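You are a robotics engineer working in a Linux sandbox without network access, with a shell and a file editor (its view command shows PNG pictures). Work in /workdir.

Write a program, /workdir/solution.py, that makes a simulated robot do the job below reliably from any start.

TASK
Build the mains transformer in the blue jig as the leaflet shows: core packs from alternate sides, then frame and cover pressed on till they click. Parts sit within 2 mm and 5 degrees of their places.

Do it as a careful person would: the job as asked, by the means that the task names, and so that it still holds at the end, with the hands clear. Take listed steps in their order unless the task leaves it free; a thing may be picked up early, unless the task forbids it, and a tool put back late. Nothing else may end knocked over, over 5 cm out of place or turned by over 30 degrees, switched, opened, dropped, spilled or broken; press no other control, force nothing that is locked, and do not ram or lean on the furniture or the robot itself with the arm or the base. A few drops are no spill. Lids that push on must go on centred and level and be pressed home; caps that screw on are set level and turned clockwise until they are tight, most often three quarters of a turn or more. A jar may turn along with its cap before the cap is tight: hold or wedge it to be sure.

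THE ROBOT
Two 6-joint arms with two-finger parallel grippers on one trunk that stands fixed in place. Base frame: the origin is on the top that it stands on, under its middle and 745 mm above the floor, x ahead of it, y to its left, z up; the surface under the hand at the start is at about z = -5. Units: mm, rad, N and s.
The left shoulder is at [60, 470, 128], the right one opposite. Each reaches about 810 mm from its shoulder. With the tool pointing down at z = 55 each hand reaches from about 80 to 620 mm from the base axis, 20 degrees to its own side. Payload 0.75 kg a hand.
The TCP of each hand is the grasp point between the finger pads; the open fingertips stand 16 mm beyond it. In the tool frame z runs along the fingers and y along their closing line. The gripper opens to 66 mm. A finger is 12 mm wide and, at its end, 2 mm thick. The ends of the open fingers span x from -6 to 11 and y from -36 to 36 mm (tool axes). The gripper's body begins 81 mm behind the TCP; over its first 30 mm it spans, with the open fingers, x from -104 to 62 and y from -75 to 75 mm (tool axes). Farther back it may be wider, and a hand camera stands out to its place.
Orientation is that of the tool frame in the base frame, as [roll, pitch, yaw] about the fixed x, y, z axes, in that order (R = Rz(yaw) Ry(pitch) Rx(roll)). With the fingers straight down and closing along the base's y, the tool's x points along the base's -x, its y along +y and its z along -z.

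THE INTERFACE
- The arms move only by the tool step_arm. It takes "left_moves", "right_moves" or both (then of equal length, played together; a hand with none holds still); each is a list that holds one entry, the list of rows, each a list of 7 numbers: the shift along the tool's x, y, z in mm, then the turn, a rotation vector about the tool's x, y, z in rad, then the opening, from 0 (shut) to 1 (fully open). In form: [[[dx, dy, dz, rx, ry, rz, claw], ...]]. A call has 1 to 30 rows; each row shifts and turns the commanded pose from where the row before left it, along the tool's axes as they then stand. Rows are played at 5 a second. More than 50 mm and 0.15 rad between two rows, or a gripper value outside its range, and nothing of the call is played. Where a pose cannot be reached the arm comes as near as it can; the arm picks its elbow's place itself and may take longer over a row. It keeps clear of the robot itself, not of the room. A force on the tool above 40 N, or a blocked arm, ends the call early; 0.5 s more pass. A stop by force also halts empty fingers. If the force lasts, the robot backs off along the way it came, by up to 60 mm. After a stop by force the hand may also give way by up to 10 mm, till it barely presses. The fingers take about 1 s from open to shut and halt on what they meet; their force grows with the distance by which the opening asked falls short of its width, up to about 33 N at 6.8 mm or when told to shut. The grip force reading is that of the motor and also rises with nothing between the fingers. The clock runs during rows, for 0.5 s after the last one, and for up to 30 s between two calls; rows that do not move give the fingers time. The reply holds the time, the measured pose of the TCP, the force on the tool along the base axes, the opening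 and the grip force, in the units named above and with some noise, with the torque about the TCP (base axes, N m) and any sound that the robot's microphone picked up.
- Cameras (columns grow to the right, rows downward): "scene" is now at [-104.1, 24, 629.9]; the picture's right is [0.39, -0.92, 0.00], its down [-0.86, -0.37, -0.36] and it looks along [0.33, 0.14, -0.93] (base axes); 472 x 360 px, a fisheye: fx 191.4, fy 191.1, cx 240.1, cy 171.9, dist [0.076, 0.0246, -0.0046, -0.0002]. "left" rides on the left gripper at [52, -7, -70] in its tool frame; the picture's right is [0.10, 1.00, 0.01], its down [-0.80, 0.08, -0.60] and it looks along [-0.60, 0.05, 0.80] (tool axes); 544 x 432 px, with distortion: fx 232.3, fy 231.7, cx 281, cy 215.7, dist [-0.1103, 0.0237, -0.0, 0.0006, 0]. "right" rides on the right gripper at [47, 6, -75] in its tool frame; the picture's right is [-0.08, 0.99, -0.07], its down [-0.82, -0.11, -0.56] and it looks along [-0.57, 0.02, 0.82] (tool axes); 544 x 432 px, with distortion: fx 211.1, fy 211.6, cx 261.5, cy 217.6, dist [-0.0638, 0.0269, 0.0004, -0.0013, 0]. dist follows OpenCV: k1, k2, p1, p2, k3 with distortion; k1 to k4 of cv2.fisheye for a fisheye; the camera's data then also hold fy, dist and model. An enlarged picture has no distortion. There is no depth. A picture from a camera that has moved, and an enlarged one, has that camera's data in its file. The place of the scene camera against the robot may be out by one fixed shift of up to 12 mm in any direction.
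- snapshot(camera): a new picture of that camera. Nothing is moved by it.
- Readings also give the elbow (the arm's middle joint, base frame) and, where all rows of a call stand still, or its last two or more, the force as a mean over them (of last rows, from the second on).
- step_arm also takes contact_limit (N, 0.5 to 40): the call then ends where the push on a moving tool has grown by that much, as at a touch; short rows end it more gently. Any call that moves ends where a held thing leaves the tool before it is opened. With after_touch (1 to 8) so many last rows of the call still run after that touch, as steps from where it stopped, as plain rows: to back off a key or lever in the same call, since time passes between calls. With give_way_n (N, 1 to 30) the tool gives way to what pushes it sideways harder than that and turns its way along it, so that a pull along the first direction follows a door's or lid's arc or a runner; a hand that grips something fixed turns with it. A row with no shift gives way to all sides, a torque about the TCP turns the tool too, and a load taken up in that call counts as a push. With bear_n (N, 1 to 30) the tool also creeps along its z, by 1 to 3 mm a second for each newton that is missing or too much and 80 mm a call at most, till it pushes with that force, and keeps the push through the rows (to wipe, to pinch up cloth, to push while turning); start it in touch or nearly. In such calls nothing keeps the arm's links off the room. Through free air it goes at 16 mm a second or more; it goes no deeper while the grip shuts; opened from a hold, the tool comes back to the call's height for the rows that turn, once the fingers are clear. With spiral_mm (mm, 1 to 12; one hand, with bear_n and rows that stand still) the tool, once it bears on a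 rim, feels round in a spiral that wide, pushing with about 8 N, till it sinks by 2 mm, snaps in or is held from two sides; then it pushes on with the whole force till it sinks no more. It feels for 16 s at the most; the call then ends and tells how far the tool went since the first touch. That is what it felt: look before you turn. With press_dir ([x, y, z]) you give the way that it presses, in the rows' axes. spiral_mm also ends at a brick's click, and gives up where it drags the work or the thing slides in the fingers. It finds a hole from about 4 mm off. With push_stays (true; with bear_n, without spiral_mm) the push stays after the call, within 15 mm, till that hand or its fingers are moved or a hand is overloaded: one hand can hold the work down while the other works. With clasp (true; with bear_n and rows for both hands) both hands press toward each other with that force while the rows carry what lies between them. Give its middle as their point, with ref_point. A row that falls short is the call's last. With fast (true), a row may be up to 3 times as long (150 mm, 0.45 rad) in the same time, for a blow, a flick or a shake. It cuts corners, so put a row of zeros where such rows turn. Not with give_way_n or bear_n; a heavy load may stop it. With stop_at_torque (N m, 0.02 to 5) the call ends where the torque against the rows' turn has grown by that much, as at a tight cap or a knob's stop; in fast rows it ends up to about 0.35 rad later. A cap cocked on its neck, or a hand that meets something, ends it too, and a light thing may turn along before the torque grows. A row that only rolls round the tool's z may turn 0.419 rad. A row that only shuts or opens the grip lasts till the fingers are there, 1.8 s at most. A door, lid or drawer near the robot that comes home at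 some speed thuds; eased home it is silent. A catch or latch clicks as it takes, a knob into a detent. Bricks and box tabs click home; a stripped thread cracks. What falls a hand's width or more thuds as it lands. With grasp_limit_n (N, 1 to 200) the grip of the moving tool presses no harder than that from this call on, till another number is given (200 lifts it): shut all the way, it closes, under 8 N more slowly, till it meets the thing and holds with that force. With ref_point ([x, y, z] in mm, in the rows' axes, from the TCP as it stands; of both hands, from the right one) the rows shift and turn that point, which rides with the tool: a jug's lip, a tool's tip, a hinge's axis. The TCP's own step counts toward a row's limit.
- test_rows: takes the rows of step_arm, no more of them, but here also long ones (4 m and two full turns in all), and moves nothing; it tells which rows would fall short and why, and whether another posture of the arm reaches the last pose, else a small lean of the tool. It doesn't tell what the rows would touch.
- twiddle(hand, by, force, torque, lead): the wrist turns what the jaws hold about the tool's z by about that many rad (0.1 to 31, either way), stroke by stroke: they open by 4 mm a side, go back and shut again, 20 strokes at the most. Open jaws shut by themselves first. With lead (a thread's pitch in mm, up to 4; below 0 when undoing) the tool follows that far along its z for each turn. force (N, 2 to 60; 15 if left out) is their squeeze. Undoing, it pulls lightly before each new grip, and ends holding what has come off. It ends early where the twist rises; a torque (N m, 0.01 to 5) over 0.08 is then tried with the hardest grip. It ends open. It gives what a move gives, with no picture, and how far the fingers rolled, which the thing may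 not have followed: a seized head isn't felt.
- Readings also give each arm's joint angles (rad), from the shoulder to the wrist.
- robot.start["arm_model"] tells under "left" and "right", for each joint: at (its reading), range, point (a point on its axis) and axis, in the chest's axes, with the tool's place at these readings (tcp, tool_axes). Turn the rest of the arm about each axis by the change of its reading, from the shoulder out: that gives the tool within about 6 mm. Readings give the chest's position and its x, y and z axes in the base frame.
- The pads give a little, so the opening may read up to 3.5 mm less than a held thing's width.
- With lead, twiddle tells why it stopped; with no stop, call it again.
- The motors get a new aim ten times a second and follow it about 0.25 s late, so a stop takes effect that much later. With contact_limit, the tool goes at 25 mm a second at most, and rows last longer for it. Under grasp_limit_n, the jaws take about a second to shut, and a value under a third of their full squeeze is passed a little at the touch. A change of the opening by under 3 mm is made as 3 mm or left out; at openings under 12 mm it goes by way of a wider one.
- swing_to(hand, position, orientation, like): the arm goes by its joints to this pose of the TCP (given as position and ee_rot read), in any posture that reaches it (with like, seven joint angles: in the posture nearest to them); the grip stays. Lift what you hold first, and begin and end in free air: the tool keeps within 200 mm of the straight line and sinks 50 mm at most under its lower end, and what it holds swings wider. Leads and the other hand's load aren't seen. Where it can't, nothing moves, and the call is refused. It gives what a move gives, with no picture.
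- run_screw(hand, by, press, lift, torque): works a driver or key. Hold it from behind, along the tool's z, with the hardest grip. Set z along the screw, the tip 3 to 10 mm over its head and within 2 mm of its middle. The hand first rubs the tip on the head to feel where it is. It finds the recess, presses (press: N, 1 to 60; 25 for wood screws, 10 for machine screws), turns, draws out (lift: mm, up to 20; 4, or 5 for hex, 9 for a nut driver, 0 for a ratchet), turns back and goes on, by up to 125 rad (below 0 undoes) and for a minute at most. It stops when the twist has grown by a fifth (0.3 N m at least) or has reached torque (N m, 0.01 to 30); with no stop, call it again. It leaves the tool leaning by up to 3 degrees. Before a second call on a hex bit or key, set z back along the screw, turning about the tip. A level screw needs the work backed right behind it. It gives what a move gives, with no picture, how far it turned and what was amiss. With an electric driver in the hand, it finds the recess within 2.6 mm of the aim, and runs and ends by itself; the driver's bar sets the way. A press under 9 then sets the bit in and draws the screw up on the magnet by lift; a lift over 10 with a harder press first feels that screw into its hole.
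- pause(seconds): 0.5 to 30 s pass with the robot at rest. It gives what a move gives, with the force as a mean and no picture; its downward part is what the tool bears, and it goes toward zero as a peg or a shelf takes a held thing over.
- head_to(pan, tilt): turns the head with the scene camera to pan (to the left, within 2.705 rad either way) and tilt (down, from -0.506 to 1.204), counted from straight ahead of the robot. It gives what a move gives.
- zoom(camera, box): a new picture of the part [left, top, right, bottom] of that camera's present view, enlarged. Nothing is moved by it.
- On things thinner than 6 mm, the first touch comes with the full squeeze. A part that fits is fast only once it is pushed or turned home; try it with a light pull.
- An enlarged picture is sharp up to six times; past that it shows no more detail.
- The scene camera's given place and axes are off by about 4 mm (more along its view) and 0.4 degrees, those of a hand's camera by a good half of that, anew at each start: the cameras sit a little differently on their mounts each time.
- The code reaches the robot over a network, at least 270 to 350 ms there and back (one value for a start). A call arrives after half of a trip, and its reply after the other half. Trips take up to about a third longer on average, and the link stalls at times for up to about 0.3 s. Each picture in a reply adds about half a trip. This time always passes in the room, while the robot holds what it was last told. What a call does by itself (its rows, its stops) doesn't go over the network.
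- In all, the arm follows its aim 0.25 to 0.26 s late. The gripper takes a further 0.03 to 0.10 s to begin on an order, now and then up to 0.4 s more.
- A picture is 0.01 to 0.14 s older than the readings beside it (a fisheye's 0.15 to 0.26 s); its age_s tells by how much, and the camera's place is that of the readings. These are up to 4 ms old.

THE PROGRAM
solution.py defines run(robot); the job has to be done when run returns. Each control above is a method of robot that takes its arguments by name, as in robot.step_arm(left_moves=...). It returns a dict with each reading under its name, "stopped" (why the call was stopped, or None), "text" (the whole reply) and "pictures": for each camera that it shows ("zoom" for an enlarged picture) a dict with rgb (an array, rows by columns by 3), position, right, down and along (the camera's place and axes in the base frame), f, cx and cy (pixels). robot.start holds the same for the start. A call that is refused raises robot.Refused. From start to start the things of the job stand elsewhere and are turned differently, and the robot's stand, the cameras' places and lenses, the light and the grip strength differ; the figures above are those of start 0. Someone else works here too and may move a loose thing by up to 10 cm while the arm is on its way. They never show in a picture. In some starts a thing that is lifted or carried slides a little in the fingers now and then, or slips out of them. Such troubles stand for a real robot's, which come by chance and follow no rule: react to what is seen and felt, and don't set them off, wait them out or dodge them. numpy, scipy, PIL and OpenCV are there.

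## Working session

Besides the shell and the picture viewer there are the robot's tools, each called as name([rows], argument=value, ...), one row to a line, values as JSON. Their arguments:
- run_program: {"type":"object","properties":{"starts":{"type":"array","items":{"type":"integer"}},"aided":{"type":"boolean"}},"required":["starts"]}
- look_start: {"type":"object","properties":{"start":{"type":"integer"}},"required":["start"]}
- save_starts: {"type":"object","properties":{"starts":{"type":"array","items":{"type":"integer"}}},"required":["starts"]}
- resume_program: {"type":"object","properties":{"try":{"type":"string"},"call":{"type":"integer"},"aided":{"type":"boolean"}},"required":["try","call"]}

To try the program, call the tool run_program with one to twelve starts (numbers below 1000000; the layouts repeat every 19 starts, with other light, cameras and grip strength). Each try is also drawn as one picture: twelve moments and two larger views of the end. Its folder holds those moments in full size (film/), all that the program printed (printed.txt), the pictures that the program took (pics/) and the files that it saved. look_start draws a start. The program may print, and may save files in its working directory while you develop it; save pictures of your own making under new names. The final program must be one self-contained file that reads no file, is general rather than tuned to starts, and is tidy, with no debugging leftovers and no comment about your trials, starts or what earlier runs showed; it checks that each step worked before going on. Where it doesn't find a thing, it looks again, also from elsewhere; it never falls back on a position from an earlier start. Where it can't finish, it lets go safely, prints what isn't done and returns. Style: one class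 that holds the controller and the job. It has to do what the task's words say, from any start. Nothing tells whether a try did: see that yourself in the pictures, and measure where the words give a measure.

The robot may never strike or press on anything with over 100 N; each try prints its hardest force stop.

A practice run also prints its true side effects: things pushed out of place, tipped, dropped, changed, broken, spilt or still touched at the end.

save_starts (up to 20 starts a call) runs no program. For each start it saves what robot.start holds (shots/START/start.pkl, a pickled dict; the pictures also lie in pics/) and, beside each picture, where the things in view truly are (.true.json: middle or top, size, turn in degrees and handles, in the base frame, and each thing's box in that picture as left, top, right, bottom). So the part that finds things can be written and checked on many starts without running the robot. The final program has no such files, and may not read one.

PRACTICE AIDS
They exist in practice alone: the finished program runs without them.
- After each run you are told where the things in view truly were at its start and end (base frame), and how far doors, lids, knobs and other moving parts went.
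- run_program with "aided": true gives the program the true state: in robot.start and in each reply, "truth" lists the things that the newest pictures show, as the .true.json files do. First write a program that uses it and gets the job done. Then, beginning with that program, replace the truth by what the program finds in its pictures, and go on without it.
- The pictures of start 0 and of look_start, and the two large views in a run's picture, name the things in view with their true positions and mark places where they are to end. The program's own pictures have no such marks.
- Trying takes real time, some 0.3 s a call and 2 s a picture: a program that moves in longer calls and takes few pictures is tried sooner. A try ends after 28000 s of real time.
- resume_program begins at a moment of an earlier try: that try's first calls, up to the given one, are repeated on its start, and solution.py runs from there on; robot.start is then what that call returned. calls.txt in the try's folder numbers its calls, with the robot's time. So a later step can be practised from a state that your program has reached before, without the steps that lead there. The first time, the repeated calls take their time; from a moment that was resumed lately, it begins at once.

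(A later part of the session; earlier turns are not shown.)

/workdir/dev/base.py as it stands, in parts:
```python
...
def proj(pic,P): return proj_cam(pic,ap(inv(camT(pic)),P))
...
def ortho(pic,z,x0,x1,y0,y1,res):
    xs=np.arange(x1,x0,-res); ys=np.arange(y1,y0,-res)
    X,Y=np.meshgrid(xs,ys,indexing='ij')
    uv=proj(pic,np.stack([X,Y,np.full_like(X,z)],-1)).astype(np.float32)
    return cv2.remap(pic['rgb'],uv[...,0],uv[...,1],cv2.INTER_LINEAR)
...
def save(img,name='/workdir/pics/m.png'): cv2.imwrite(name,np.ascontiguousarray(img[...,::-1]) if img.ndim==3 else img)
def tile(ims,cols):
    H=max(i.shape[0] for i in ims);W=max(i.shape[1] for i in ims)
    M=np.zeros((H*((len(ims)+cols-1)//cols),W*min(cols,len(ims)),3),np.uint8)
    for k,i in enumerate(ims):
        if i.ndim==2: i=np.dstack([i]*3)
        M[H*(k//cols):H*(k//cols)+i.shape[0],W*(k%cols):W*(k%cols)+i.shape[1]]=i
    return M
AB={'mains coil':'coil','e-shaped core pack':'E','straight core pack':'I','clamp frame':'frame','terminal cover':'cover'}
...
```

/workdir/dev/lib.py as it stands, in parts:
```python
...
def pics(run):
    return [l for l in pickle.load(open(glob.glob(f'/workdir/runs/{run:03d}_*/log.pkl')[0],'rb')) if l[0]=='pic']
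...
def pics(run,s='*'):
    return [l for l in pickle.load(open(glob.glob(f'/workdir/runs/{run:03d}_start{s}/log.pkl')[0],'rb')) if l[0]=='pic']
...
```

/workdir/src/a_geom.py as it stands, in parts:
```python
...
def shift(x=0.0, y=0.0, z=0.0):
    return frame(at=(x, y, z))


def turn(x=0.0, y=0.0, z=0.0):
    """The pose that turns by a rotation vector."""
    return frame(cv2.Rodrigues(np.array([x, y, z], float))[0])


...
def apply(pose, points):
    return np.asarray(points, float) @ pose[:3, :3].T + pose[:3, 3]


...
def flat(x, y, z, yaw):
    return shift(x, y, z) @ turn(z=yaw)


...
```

run_program(starts=[11,12,13,14,15,16,17,18,19], aided=true)

```text
start 11: the program ran to its end; ended at 28 s after 28 calls; force stops 0; side effects: none; picture: runs/017_start11/film.png
truly, at the start (base frame, mm): mains coil middle [282.0, 81.0, 23.0], turned 26.0 degrees; e-shaped core pack middle [42.0, -344.0, 13.0], turned 78.0 degrees; straight core pack middle [60.0, 175.0, 13.0], turned 20.0 degrees; e-shaped core pack middle [60.0, -256.0, 13.0], turned 78.0 degrees; straight core pack middle [105.0, 257.0, 13.0], turned 145.0 degrees; e-shaped core pack middle [-50.0, -325.0, 13.0], turned 78.0 degrees; straight core pack middle [7.0, 219.0, 13.0], turned 145.0 degrees; e-shaped core pack middle [-32.0, -238.0, 13.0], turned 78.0 degrees; straight core pack middle [57.0, 291.0, 13.0], turned 145.0 degrees; clamp frame middle [308.0, -66.0, 13.0], turned -176.0 degrees; terminal cover middle [172.0, 97.0, 3.0], turned -129.0 degrees
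truly, at the end (base frame, mm): mains coil middle [282.0, 81.0, 23.0], turned 26.0 degrees; e-shaped core pack middle [42.0, -344.0, 13.0], turned 78.0 degrees; straight core pack middle [60.0, 175.0, 13.0], turned 20.0 degrees; e-shaped core pack middle [60.0, -256.0, 13.0], turned 78.0 degrees; straight core pack middle [105.0, 257.0, 13.0], turned 145.0 degrees; e-shaped core pack middle [-50.0, -325.0, 13.0], turned 78.0 degrees; straight core pack middle [7.0, 219.0, 13.0], turned 145.0 degrees; e-shaped core pack middle [-32.0, -238.0, 13.0], turned 78.0 degrees; straight core pack middle [57.0, 291.0, 13.0], turned 145.0 degrees; clamp frame middle [308.0, -66.0, 13.0], turned -176.0 degrees; terminal cover middle [172.0, 97.0, 3.0], turned -129.0 degrees

start 12: the program ran to its end; ended at 40 s after 29 calls; force stops 0; side effects: none; picture: runs/017_start12/film.png
truly, at the start (base frame, mm): mains coil middle [333.0, 210.0, 25.0], turned -122.0 degrees; e-shaped core pack middle [132.0, -299.0, 13.0], turned -128.0 degrees; straight core pack middle [156.0, 174.0, 13.0], turned -179.0 degrees; e-shaped core pack middle [155.0, -213.0, 13.0], turned 75.0 degrees; straight core pack middle [155.0, 259.0, 13.0], turned -179.0 degrees; e-shaped core pack middle [69.0, -275.0, 13.0], turned -18.0 degrees; straight core pack middle [88.0, 169.0, 13.0], turned -32.0 degrees; e-shaped core pack middle [68.0, -198.0, 13.0], turned -122.0 degrees; straight core pack middle [98.0, 258.0, 13.0], turned -179.0 degrees; clamp frame middle [227.0, 18.0, 14.0], turned -10.0 degrees; terminal cover middle [225.0, 442.0, 3.0], turned -164.0 degrees; short pack rest middle [127.0, 216.0, 2.0], turned 91.0 degrees; long pack rest middle [98.0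, -245.0, 2.0], turned 75.0 degrees
truly, at the end (base frame, mm): mains coil middle [333.0, 210.0, 25.0], turned -122.0 degrees; straight core pack middle [156.0, 174.0, 13.0], turned -179.0 degrees; e-shaped core pack middle [155.0, -213.0, 13.0], turned 75.0 degrees; straight core pack middle [155.0, 259.0, 13.0], turned -179.0 degrees; e-shaped core pack middle [69.0, -275.0, 13.0], turned -18.0 degrees; straight core pack middle [88.0, 169.0, 13.0], turned -32.0 degrees; straight core pack middle [98.0, 258.0, 13.0], turned -179.0 degrees; clamp frame middle [227.0, 18.0, 14.0], turned -10.0 degrees; terminal cover middle [225.0, 442.0, 3.0], turned -164.0 degrees; long pack rest middle [98.0, -245.0, 2.0], turned 75.0 degrees; short pack rest middle [127.0, 216.0, 2.0], turned 91.0 degrees

start 13: the program ran to its end; ended at 39 s after 28 calls; force stops 0; side effects: none; picture: runs/017_start13/film.png
truly, at the start (base frame, mm): mains coil middle [152.0, -140.0, 19.0], turned -115.0 degrees; e-shaped core pack middle [-44.0, -331.0, 8.0], turned 53.0 degrees; straight core pack middle [154.0, 22.0, 8.0], turned 133.0 degrees; e-shaped core pack middle [9.0, -262.0, 8.0], turned -158.0 degrees; straight core pack middle [220.0, 82.0, 8.0], turned 133.0 degrees; e-shaped core pack middle [-102.0, -287.0, 8.0], turned -143.0 degrees; straight core pack middle [114.0, 66.0, 8.0], turned 133.0 degrees; e-shaped core pack middle [-70.0, -210.0, 8.0], turned -90.0 degrees; straight core pack middle [179.0, 126.0, 8.0], turned 133.0 degrees; clamp frame middle [347.0, 42.0, 8.0], turned -61.0 degrees; terminal cover middle [251.0, 230.0, -2.0], turned -46.0 degrees; short pack rest middle [167.0, 74.0, -3.0], turned 43.0 degrees
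truly, at the end (base frame, mm): e-shaped core pack middle [-44.0, -331.0, 8.0], turned 53.0 degrees; straight core pack middle [154.0, 22.0, 8.0], turned 133.0 degrees; e-shaped core pack middle [9.0, -262.0, 8.0], turned -158.0 degrees; straight core pack middle [220.0, 82.0, 8.0], turned 133.0 degrees; e-shaped core pack middle [-102.0, -287.0, 8.0], turned -143.0 degrees; straight core pack middle [114.0, 66.0, 8.0], turned 133.0 degrees; e-shaped core pack middle [-70.0, -210.0, 8.0], turned -90.0 degrees; straight core pack middle [179.0, 126.0, 8.0], turned 133.0 degrees; clamp frame middle [347.0, 42.0, 8.0], turned -61.0 degrees; terminal cover middle [251.0, 230.0, -2.0], turned -46.0 degrees

start 14: the program ran to its end; ended at 41 s after 28 calls; force stops 0; side effects: none; picture: runs/017_start14/film.png
truly, at the start (base frame, mm): mains coil middle [103.0, -195.0, 27.0], turned -75.0 degrees; e-shaped core pack middle [-167.0, -257.0, 16.0], turned 44.0 degrees; straight core pack middle [268.0, 4.0, 15.0], turned 148.0 degrees; e-shaped core pack middle [-103.0, -196.0, 16.0], turned -136.0 degrees; straight core pack middle [329.0, 68.0, 15.0], turned 27.0 degrees; e-shaped core pack middle [-238.0, -178.0, 16.0], turned 46.0 degrees; straight core pack middle [221.0, 33.0, 15.0], turned 148.0 degrees; e-shaped core pack middle [-166.0, -129.0, 16.0], turned 44.0 degrees; straight core pack middle [270.0, 98.0, 15.0], turned 154.0 degrees; clamp frame middle [187.0, 108.0, 16.0], turned -43.0 degrees; terminal cover middle [289.0, 200.0, 6.0], turned 70.0 degrees; short pack rest middle [267.0, 54.0, 5.0], turned 58.0 degrees
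truly, at the end (base frame, mm): e-shaped core pack middle [-167.0, -257.0, 16.0], turned 44.0 degrees; straight core pack middle [268.0, 4.0, 15.0], turned 148.0 degrees; e-shaped core pack middle [-103.0, -196.0, 16.0], turned -136.0 degrees; straight core pack middle [329.0, 68.0, 15.0], turned 27.0 degrees; e-shaped core pack middle [-238.0, -178.0, 16.0], turned 46.0 degrees; straight core pack middle [221.0, 33.0, 15.0], turned 148.0 degrees; e-shaped core pack middle [-166.0, -129.0, 16.0], turned 44.0 degrees; straight core pack middle [270.0, 98.0, 15.0], turned 154.0 degrees; clamp frame middle [187.0, 108.0, 16.0], turned -43.0 degrees; terminal cover middle [289.0, 200.0, 6.0], turned 70.0 degrees

start 15: the program ran to its end; ended at 33 s after 28 calls; force stops 0; side effects: none; picture: runs/017_start15/film.png
truly, at the start (base frame, mm): mains coil middle [227.0, 75.0, 25.0], turned 95.0 degrees; e-shaped core pack middle [183.0, 349.0, 14.0], turned -160.0 degrees; straight core pack middle [80.0, -243.0, 14.0], turned -138.0 degrees; e-shaped core pack middle [104.0, 320.0, 14.0], turned -160.0 degrees; straight core pack middle [159.0, -251.0, 14.0], turned 76.0 degrees; e-shaped core pack middle [212.0, 266.0, 14.0], turned -160.0 degrees; straight core pack middle [90.0, -176.0, 14.0], turned 76.0 degrees; e-shaped core pack middle [133.0, 238.0, 14.0], turned -160.0 degrees; straight core pack middle [173.0, -197.0, 14.0], turned 76.0 degrees; clamp frame middle [209.0, -55.0, 14.0], turned 111.0 degrees; terminal cover middle [105.0, 153.0, 4.0], turned -104.0 degrees; long pack rest middle [160.0, 294.0, 3.0], turned -160.0 degrees; short pack rest middle [125.0, -214.0, 3.0], turned -14.0 degrees
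truly, at the end (base frame, mm): mains coil middle [227.0, 75.0, 25.0], turned 95.0 degrees; e-shaped core pack middle [183.0, 349.0, 14.0], turned -160.0 degrees; e-shaped core pack middle [104.0, 320.0, 14.0], turned -160.0 degrees; straight core pack middle [159.0, -251.0, 14.0], turned 76.0 degrees; e-shaped core pack middle [212.0, 266.0, 14.0], turned -160.0 degrees; e-shaped core pack middle [133.0, 238.0, 14.0], turned -160.0 degrees; straight core pack middle [173.0, -197.0, 14.0], turned 76.0 degrees; clamp frame middle [209.0, -55.0, 14.0], turned 111.0 degrees; terminal cover middle [105.0, 153.0, 4.0], turned -104.0 degrees; long pack rest middle [160.0, 294.0, 3.0], turned -160.0 degrees; short pack rest middle [125.0, -214.0, 3.0], turned -14.0 degrees

start 16: the program ran to its end; ended at 42 s after 29 calls; force stops 0; side effects: none; picture: runs/017_start16/film.png
truly, at the start (base frame, mm): mains coil middle [172.0, -187.0, 17.0], turned 173.0 degrees; e-shaped core pack middle [-131.0, -292.0, 8.0], turned -117.0 degrees; straight core pack middle [325.0, 118.0, 8.0], turned 144.0 degrees; e-shaped core pack middle [-57.0, -228.0, 8.0], turned 134.0 degrees; straight core pack middle [377.0, 190.0, 8.0], turned 144.0 degrees; e-shaped core pack middle [-189.0, -256.0, 8.0], turned 61.0 degrees; straight core pack middle [277.0, 153.0, 8.0], turned 144.0 degrees; e-shaped core pack middle [-160.0, -182.0, 8.0], turned -120.0 degrees; straight core pack middle [330.0, 225.0, 8.0], turned 144.0 degrees; clamp frame middle [199.0, 109.0, 7.0], turned 147.0 degrees; terminal cover middle [113.0, 49.0, -2.0], turned 116.0 degrees; short pack rest middle [327.0, 171.0, -3.0], turned 54.0 degrees
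truly, at the end (base frame, mm): mains coil middle [172.0, -187.0, 17.0], turned 173.0 degrees; e-shaped core pack middle [-131.0, -292.0, 8.0], turned -117.0 degrees; straight core pack middle [325.0, 118.0, 8.0], turned 144.0 degrees; e-shaped core pack middle [-57.0, -228.0, 8.0], turned 134.0 degrees; straight core pack middle [377.0, 190.0, 8.0], turned 144.0 degrees; e-shaped core pack middle [-189.0, -256.0, 8.0], turned 61.0 degrees; straight core pack middle [277.0, 153.0, 8.0], turned 144.0 degrees; e-shaped core pack middle [-160.0, -182.0, 8.0], turned -120.0 degrees; straight core pack middle [330.0, 225.0, 8.0], turned 144.0 degrees; clamp frame middle [199.0, 109.0, 7.0], turned 147.0 degrees; terminal cover middle [113.0, 49.0, -2.0], turned 116.0 degrees; short pack rest middle [327.0, 171.0, -3.0], turned 54.0 degrees

start 17: the program ran to its end; ended at 39 s after 28 calls; force stops 0; side effects: none; picture: runs/017_start17/film.png
truly, at the start (base frame, mm): mains coil middle [380.0, -76.0, 25.0], turned 86.0 degrees; e-shaped core pack middle [-7.0, -332.0, 14.0], turned -68.0 degrees; straight core pack middle [154.0, 70.0, 14.0], turned 135.0 degrees; e-shaped core pack middle [17.0, -244.0, 14.0], turned -153.0 degrees; straight core pack middle [217.0, 132.0, 14.0], turned 135.0 degrees; e-shaped core pack middle [-109.0, -294.0, 14.0], turned 71.0 degrees; straight core pack middle [112.0, 112.0, 14.0], turned 135.0 degrees; e-shaped core pack middle [-80.0, -211.0, 14.0], turned 71.0 degrees; straight core pack middle [175.0, 174.0, 14.0], turned 135.0 degrees; clamp frame middle [342.0, 118.0, 14.0], turned -94.0 degrees; terminal cover middle [92.0, -10.0, 4.0], turned 135.0 degrees; short pack rest middle [164.0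, 122.0, 3.0], turned 45.0 degrees
truly, at the end (base frame, mm): mains coil middle [380.0, -76.0, 25.0], turned 86.0 degrees; e-shaped core pack middle [-7.0, -332.0, 14.0], turned -68.0 degrees; straight core pack middle [154.0, 70.0, 14.0], turned 135.0 degrees; e-shaped core pack middle [17.0, -244.0, 14.0], turned -153.0 degrees; straight core pack middle [217.0, 132.0, 14.0], turned 135.0 degrees; e-shaped core pack middle [-109.0, -294.0, 14.0], turned 71.0 degrees; straight core pack middle [112.0, 112.0, 14.0], turned 135.0 degrees; e-shaped core pack middle [-80.0, -211.0, 14.0], turned 71.0 degrees; straight core pack middle [175.0, 174.0, 14.0], turned 135.0 degrees; clamp frame middle [342.0, 118.0, 14.0], turned -94.0 degrees; terminal cover middle [92.0, -10.0, 4.0], turned 135.0 degrees

start 18: the program ran to its end; ended at 41 s after 28 calls; force stops 0; side effects: none; picture: runs/017_start18/film.png
truly, at the start (base frame, mm): mains coil middle [19.0, -202.0, 24.0], turned 129.0 degrees; e-shaped core pack middle [-78.0, -308.0, 14.0], turned 59.0 degrees; straight core pack middle [251.0, 6.0, 15.0], turned 127.0 degrees; e-shaped core pack middle [-32.0, -232.0, 14.0], turned 59.0 degrees; straight core pack middle [320.0, 57.0, 15.0], turned 127.0 degrees; e-shaped core pack middle [-158.0, -260.0, 14.0], turned 59.0 degrees; straight core pack middle [224.0, 32.0, 15.0], turned -62.0 degrees; e-shaped core pack middle [-102.0, -195.0, 14.0], turned -130.0 degrees; straight core pack middle [282.0, 118.0, 15.0], turned 45.0 degrees; clamp frame middle [97.0, 115.0, 14.0], turned -161.0 degrees; terminal cover middle [75.0, 303.0, 4.0], turned 118.0 degrees; short pack rest middle [268.0, 55.0, 4.0], turned 37.0 degrees
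truly, at the end (base frame, mm): mains coil middle [19.0, -202.0, 24.0], turned 129.0 degrees; e-shaped core pack middle [-78.0, -308.0, 14.0], turned 59.0 degrees; straight core pack middle [251.0, 6.0, 15.0], turned 127.0 degrees; e-shaped core pack middle [-32.0, -232.0, 14.0], turned 59.0 degrees; straight core pack middle [320.0, 57.0, 15.0], turned 127.0 degrees; e-shaped core pack middle [-158.0, -260.0, 14.0], turned 59.0 degrees; straight core pack middle [224.0, 32.0, 15.0], turned -62.0 degrees; e-shaped core pack middle [-102.0, -195.0, 14.0], turned -130.0 degrees; straight core pack middle [282.0, 118.0, 15.0], turned 45.0 degrees; clamp frame middle [97.0, 115.0, 14.0], turned -161.0 degrees; terminal cover middle [75.0, 303.0, 4.0], turned 118.0 degrees

start 19: the program ran to its end; ended at 39 s after 29 calls; force stops 0; side effects: none; picture: runs/017_start19/film.png
truly, at the start (base frame, mm): mains coil middle [338.0, 232.0, 23.0], turned 157.0 degrees; e-shaped core pack middle [-100.0, -210.0, 13.0], turned 28.0 degrees; straight core pack middle [241.0, 66.0, 13.0], turned 152.0 degrees; e-shaped core pack middle [-21.0, -169.0, 13.0], turned 28.0 degrees; straight core pack middle [306.0, 115.0, 13.0], turned 123.0 degrees; e-shaped core pack middle [-143.0, -128.0, 13.0], turned 28.0 degrees; straight core pack middle [200.0, 116.0, 13.0], turned 123.0 degrees; e-shaped core pack middle [-75.0, -79.0, 13.0], turned -104.0 degrees; straight core pack middle [282.0, 155.0, 13.0], turned -83.0 degrees; clamp frame middle [124.0, -189.0, 13.0], turned 32.0 degrees; terminal cover middle [243.0, 409.0, 3.0], turned 55.0 degrees; short pack rest middle [253.0, 115.0, 2.0], turned 33.0 degrees
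truly, at the end (base frame, mm): mains coil middle [338.0, 232.0, 23.0], turned 157.0 degrees; e-shaped core pack middle [-100.0, -210.0, 13.0], turned 28.0 degrees; straight core pack middle [241.0, 66.0, 13.0], turned 152.0 degrees; e-shaped core pack middle [-21.0, -169.0, 13.0], turned 28.0 degrees; straight core pack middle [306.0, 115.0, 13.0], turned 123.0 degrees; e-shaped core pack middle [-143.0, -128.0, 13.0], turned 28.0 degrees; straight core pack middle [200.0, 116.0, 13.0], turned 123.0 degrees; e-shaped core pack middle [-75.0, -79.0, 13.0], turned -104.0 degrees; straight core pack middle [282.0, 155.0, 13.0], turned -83.0 degrees; terminal cover middle [243.0, 409.0, 3.0], turned 55.0 degrees
```

```bash
cd /workdir/dev && cat > sv.py <<'EOF'
from lib import *
def spics(s): return pics(16 if s<=10 else 17,s)
def alltruth(s):
    T={}
    for l in spics(s):
        for t in (l[5] or []) if not isinstance(l[5],dict) else l[5]['things']: T[(t['name'],tuple(np.round(np.array(t['centre'])/4)))]=t
    return list(T.values())
EOF
python - <<'EOF'
from sv import *
from base import ortho
ims=[]
for s in range(1,20):
    T=alltruth(s)
    print(s,[(t['name'][:12],*map(int,t['centre'][:2]),*map(int,t['size']),int(t.get('yaw',0))) for t in T if t['name'] not in AB and 'rest' not in t['name'] and (t['name']=='leaflet' or (-400<t['centre'][0]<650 and abs(t['centre'][1])<600))])
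    P=[l[3] for l in spics(s) if l[2]=='over']
    im=ortho(P[2],0,-450,650,-600,600,3.8); im[200:]=ortho(P[0],0,-450,650,-600,600,3.8)[200:]
    cv2.putText(im,str(s),(5,20),0,.6,(255,255,0),2); ims.append(im)
save(tile(ims,5))
EOF
```

```text
1 []
2 []
3 []
4 []
5 []
6 [('leaflet', 442, 133, 435, 199, 275, -126)]
7 []
8 []
9 []
10 []
11 []
12 []
13 []
14 []
15 []
16 []
17 []
18 []
19 []
```

View /workdir/pics/m.png

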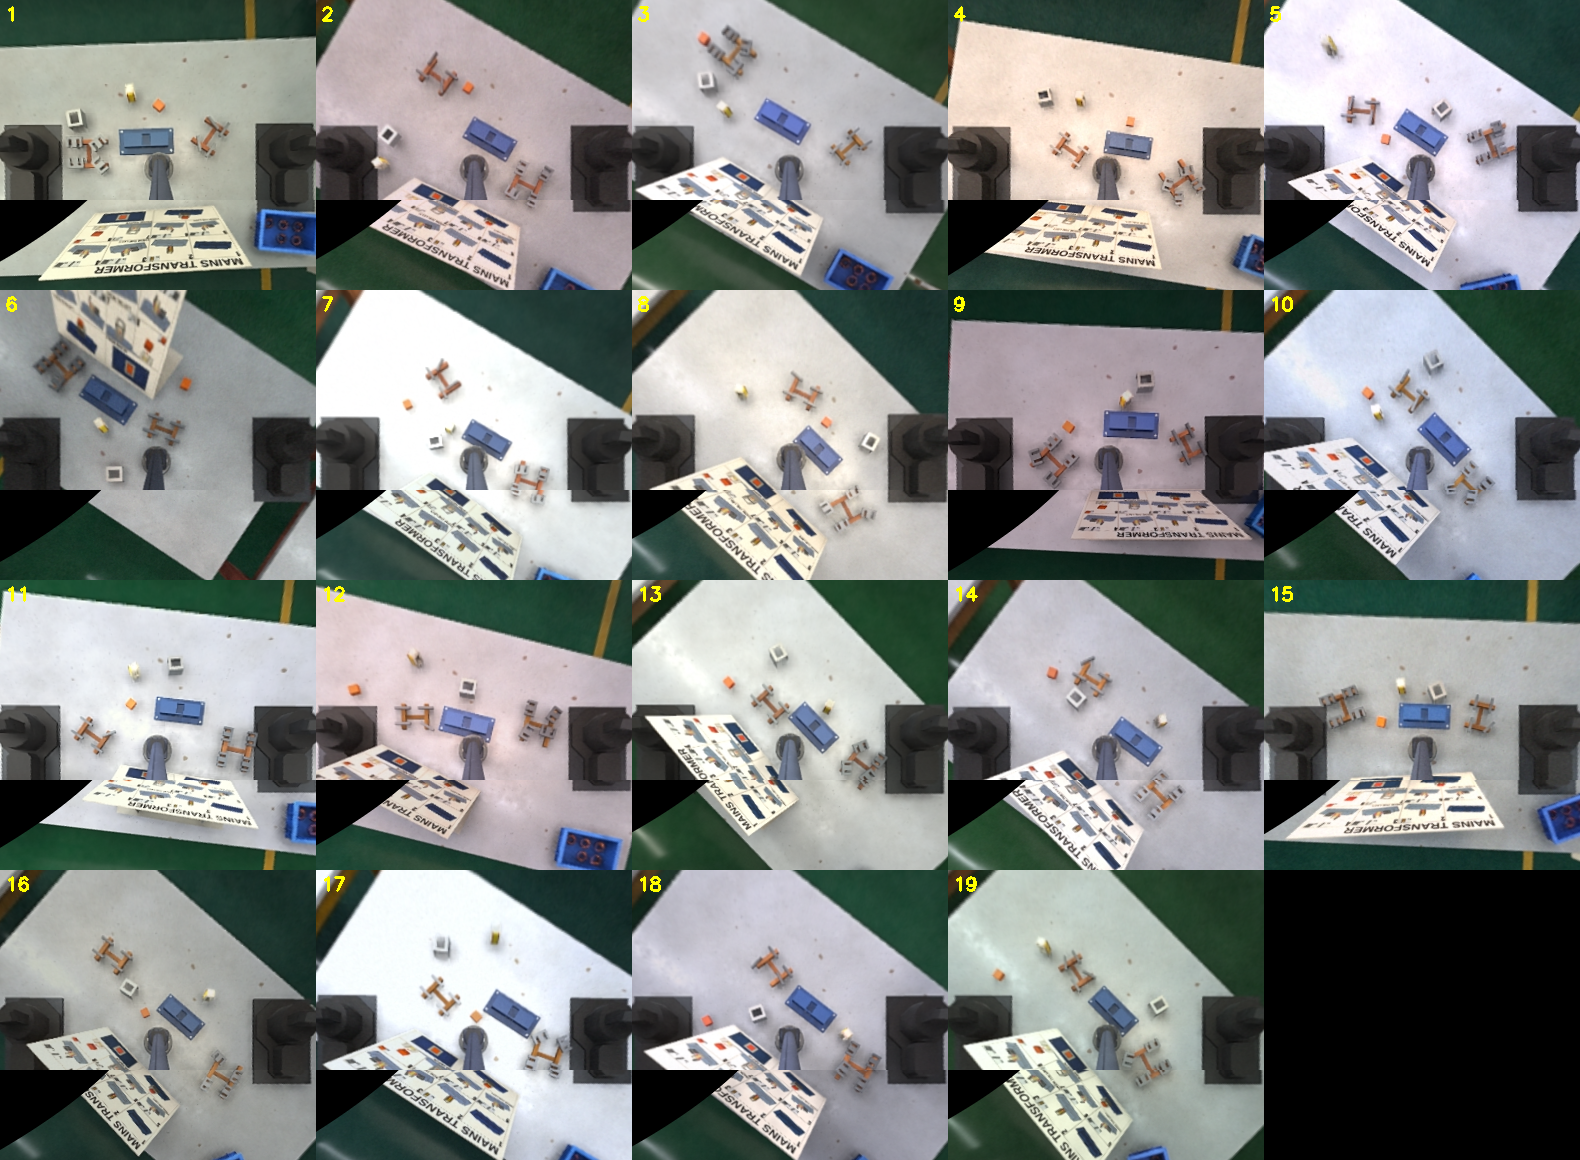

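```bash
cd /workdir/dev && python - <<'EOF'
from sv import *
from base import proj
ims=[]
for s,k,P in ((6,2,flat(442,133,-1,-126*DEG)),(19,4,flat(-189,127,-5,40*DEG))):
    p=[l[3] for l in spics(s) if l[2]=='over'][k]
    for lean in (20,30):
        B=P@shift(y=-97)@turn(x=(90-lean)*DEG)
        X,Y=np.meshgrid(np.arange(-260,260,.7),np.arange(350,-30,-.7))
        uv=proj(p,apply(B,np.stack([X,Y,0*X],-1))).astype(np.float32)
        im=cv2.remap(p['rgb'],uv,None,cv2.INTER_CUBIC)
        for x in (-217.5,0,217.5): cv2.line(im,(int((x+260)/.7),0),(int((x+260)/.7),999),(255,0,0),1)
        for y in (0,275/np.cos(lean*DEG)): cv2.line(im,(0,int((350-y)/.7)),(999,int((350-y)/.7)),(255,0,0),1)
        ims.append(im)
save(tile(ims,2))
EOF
```

```text
(no output)
```

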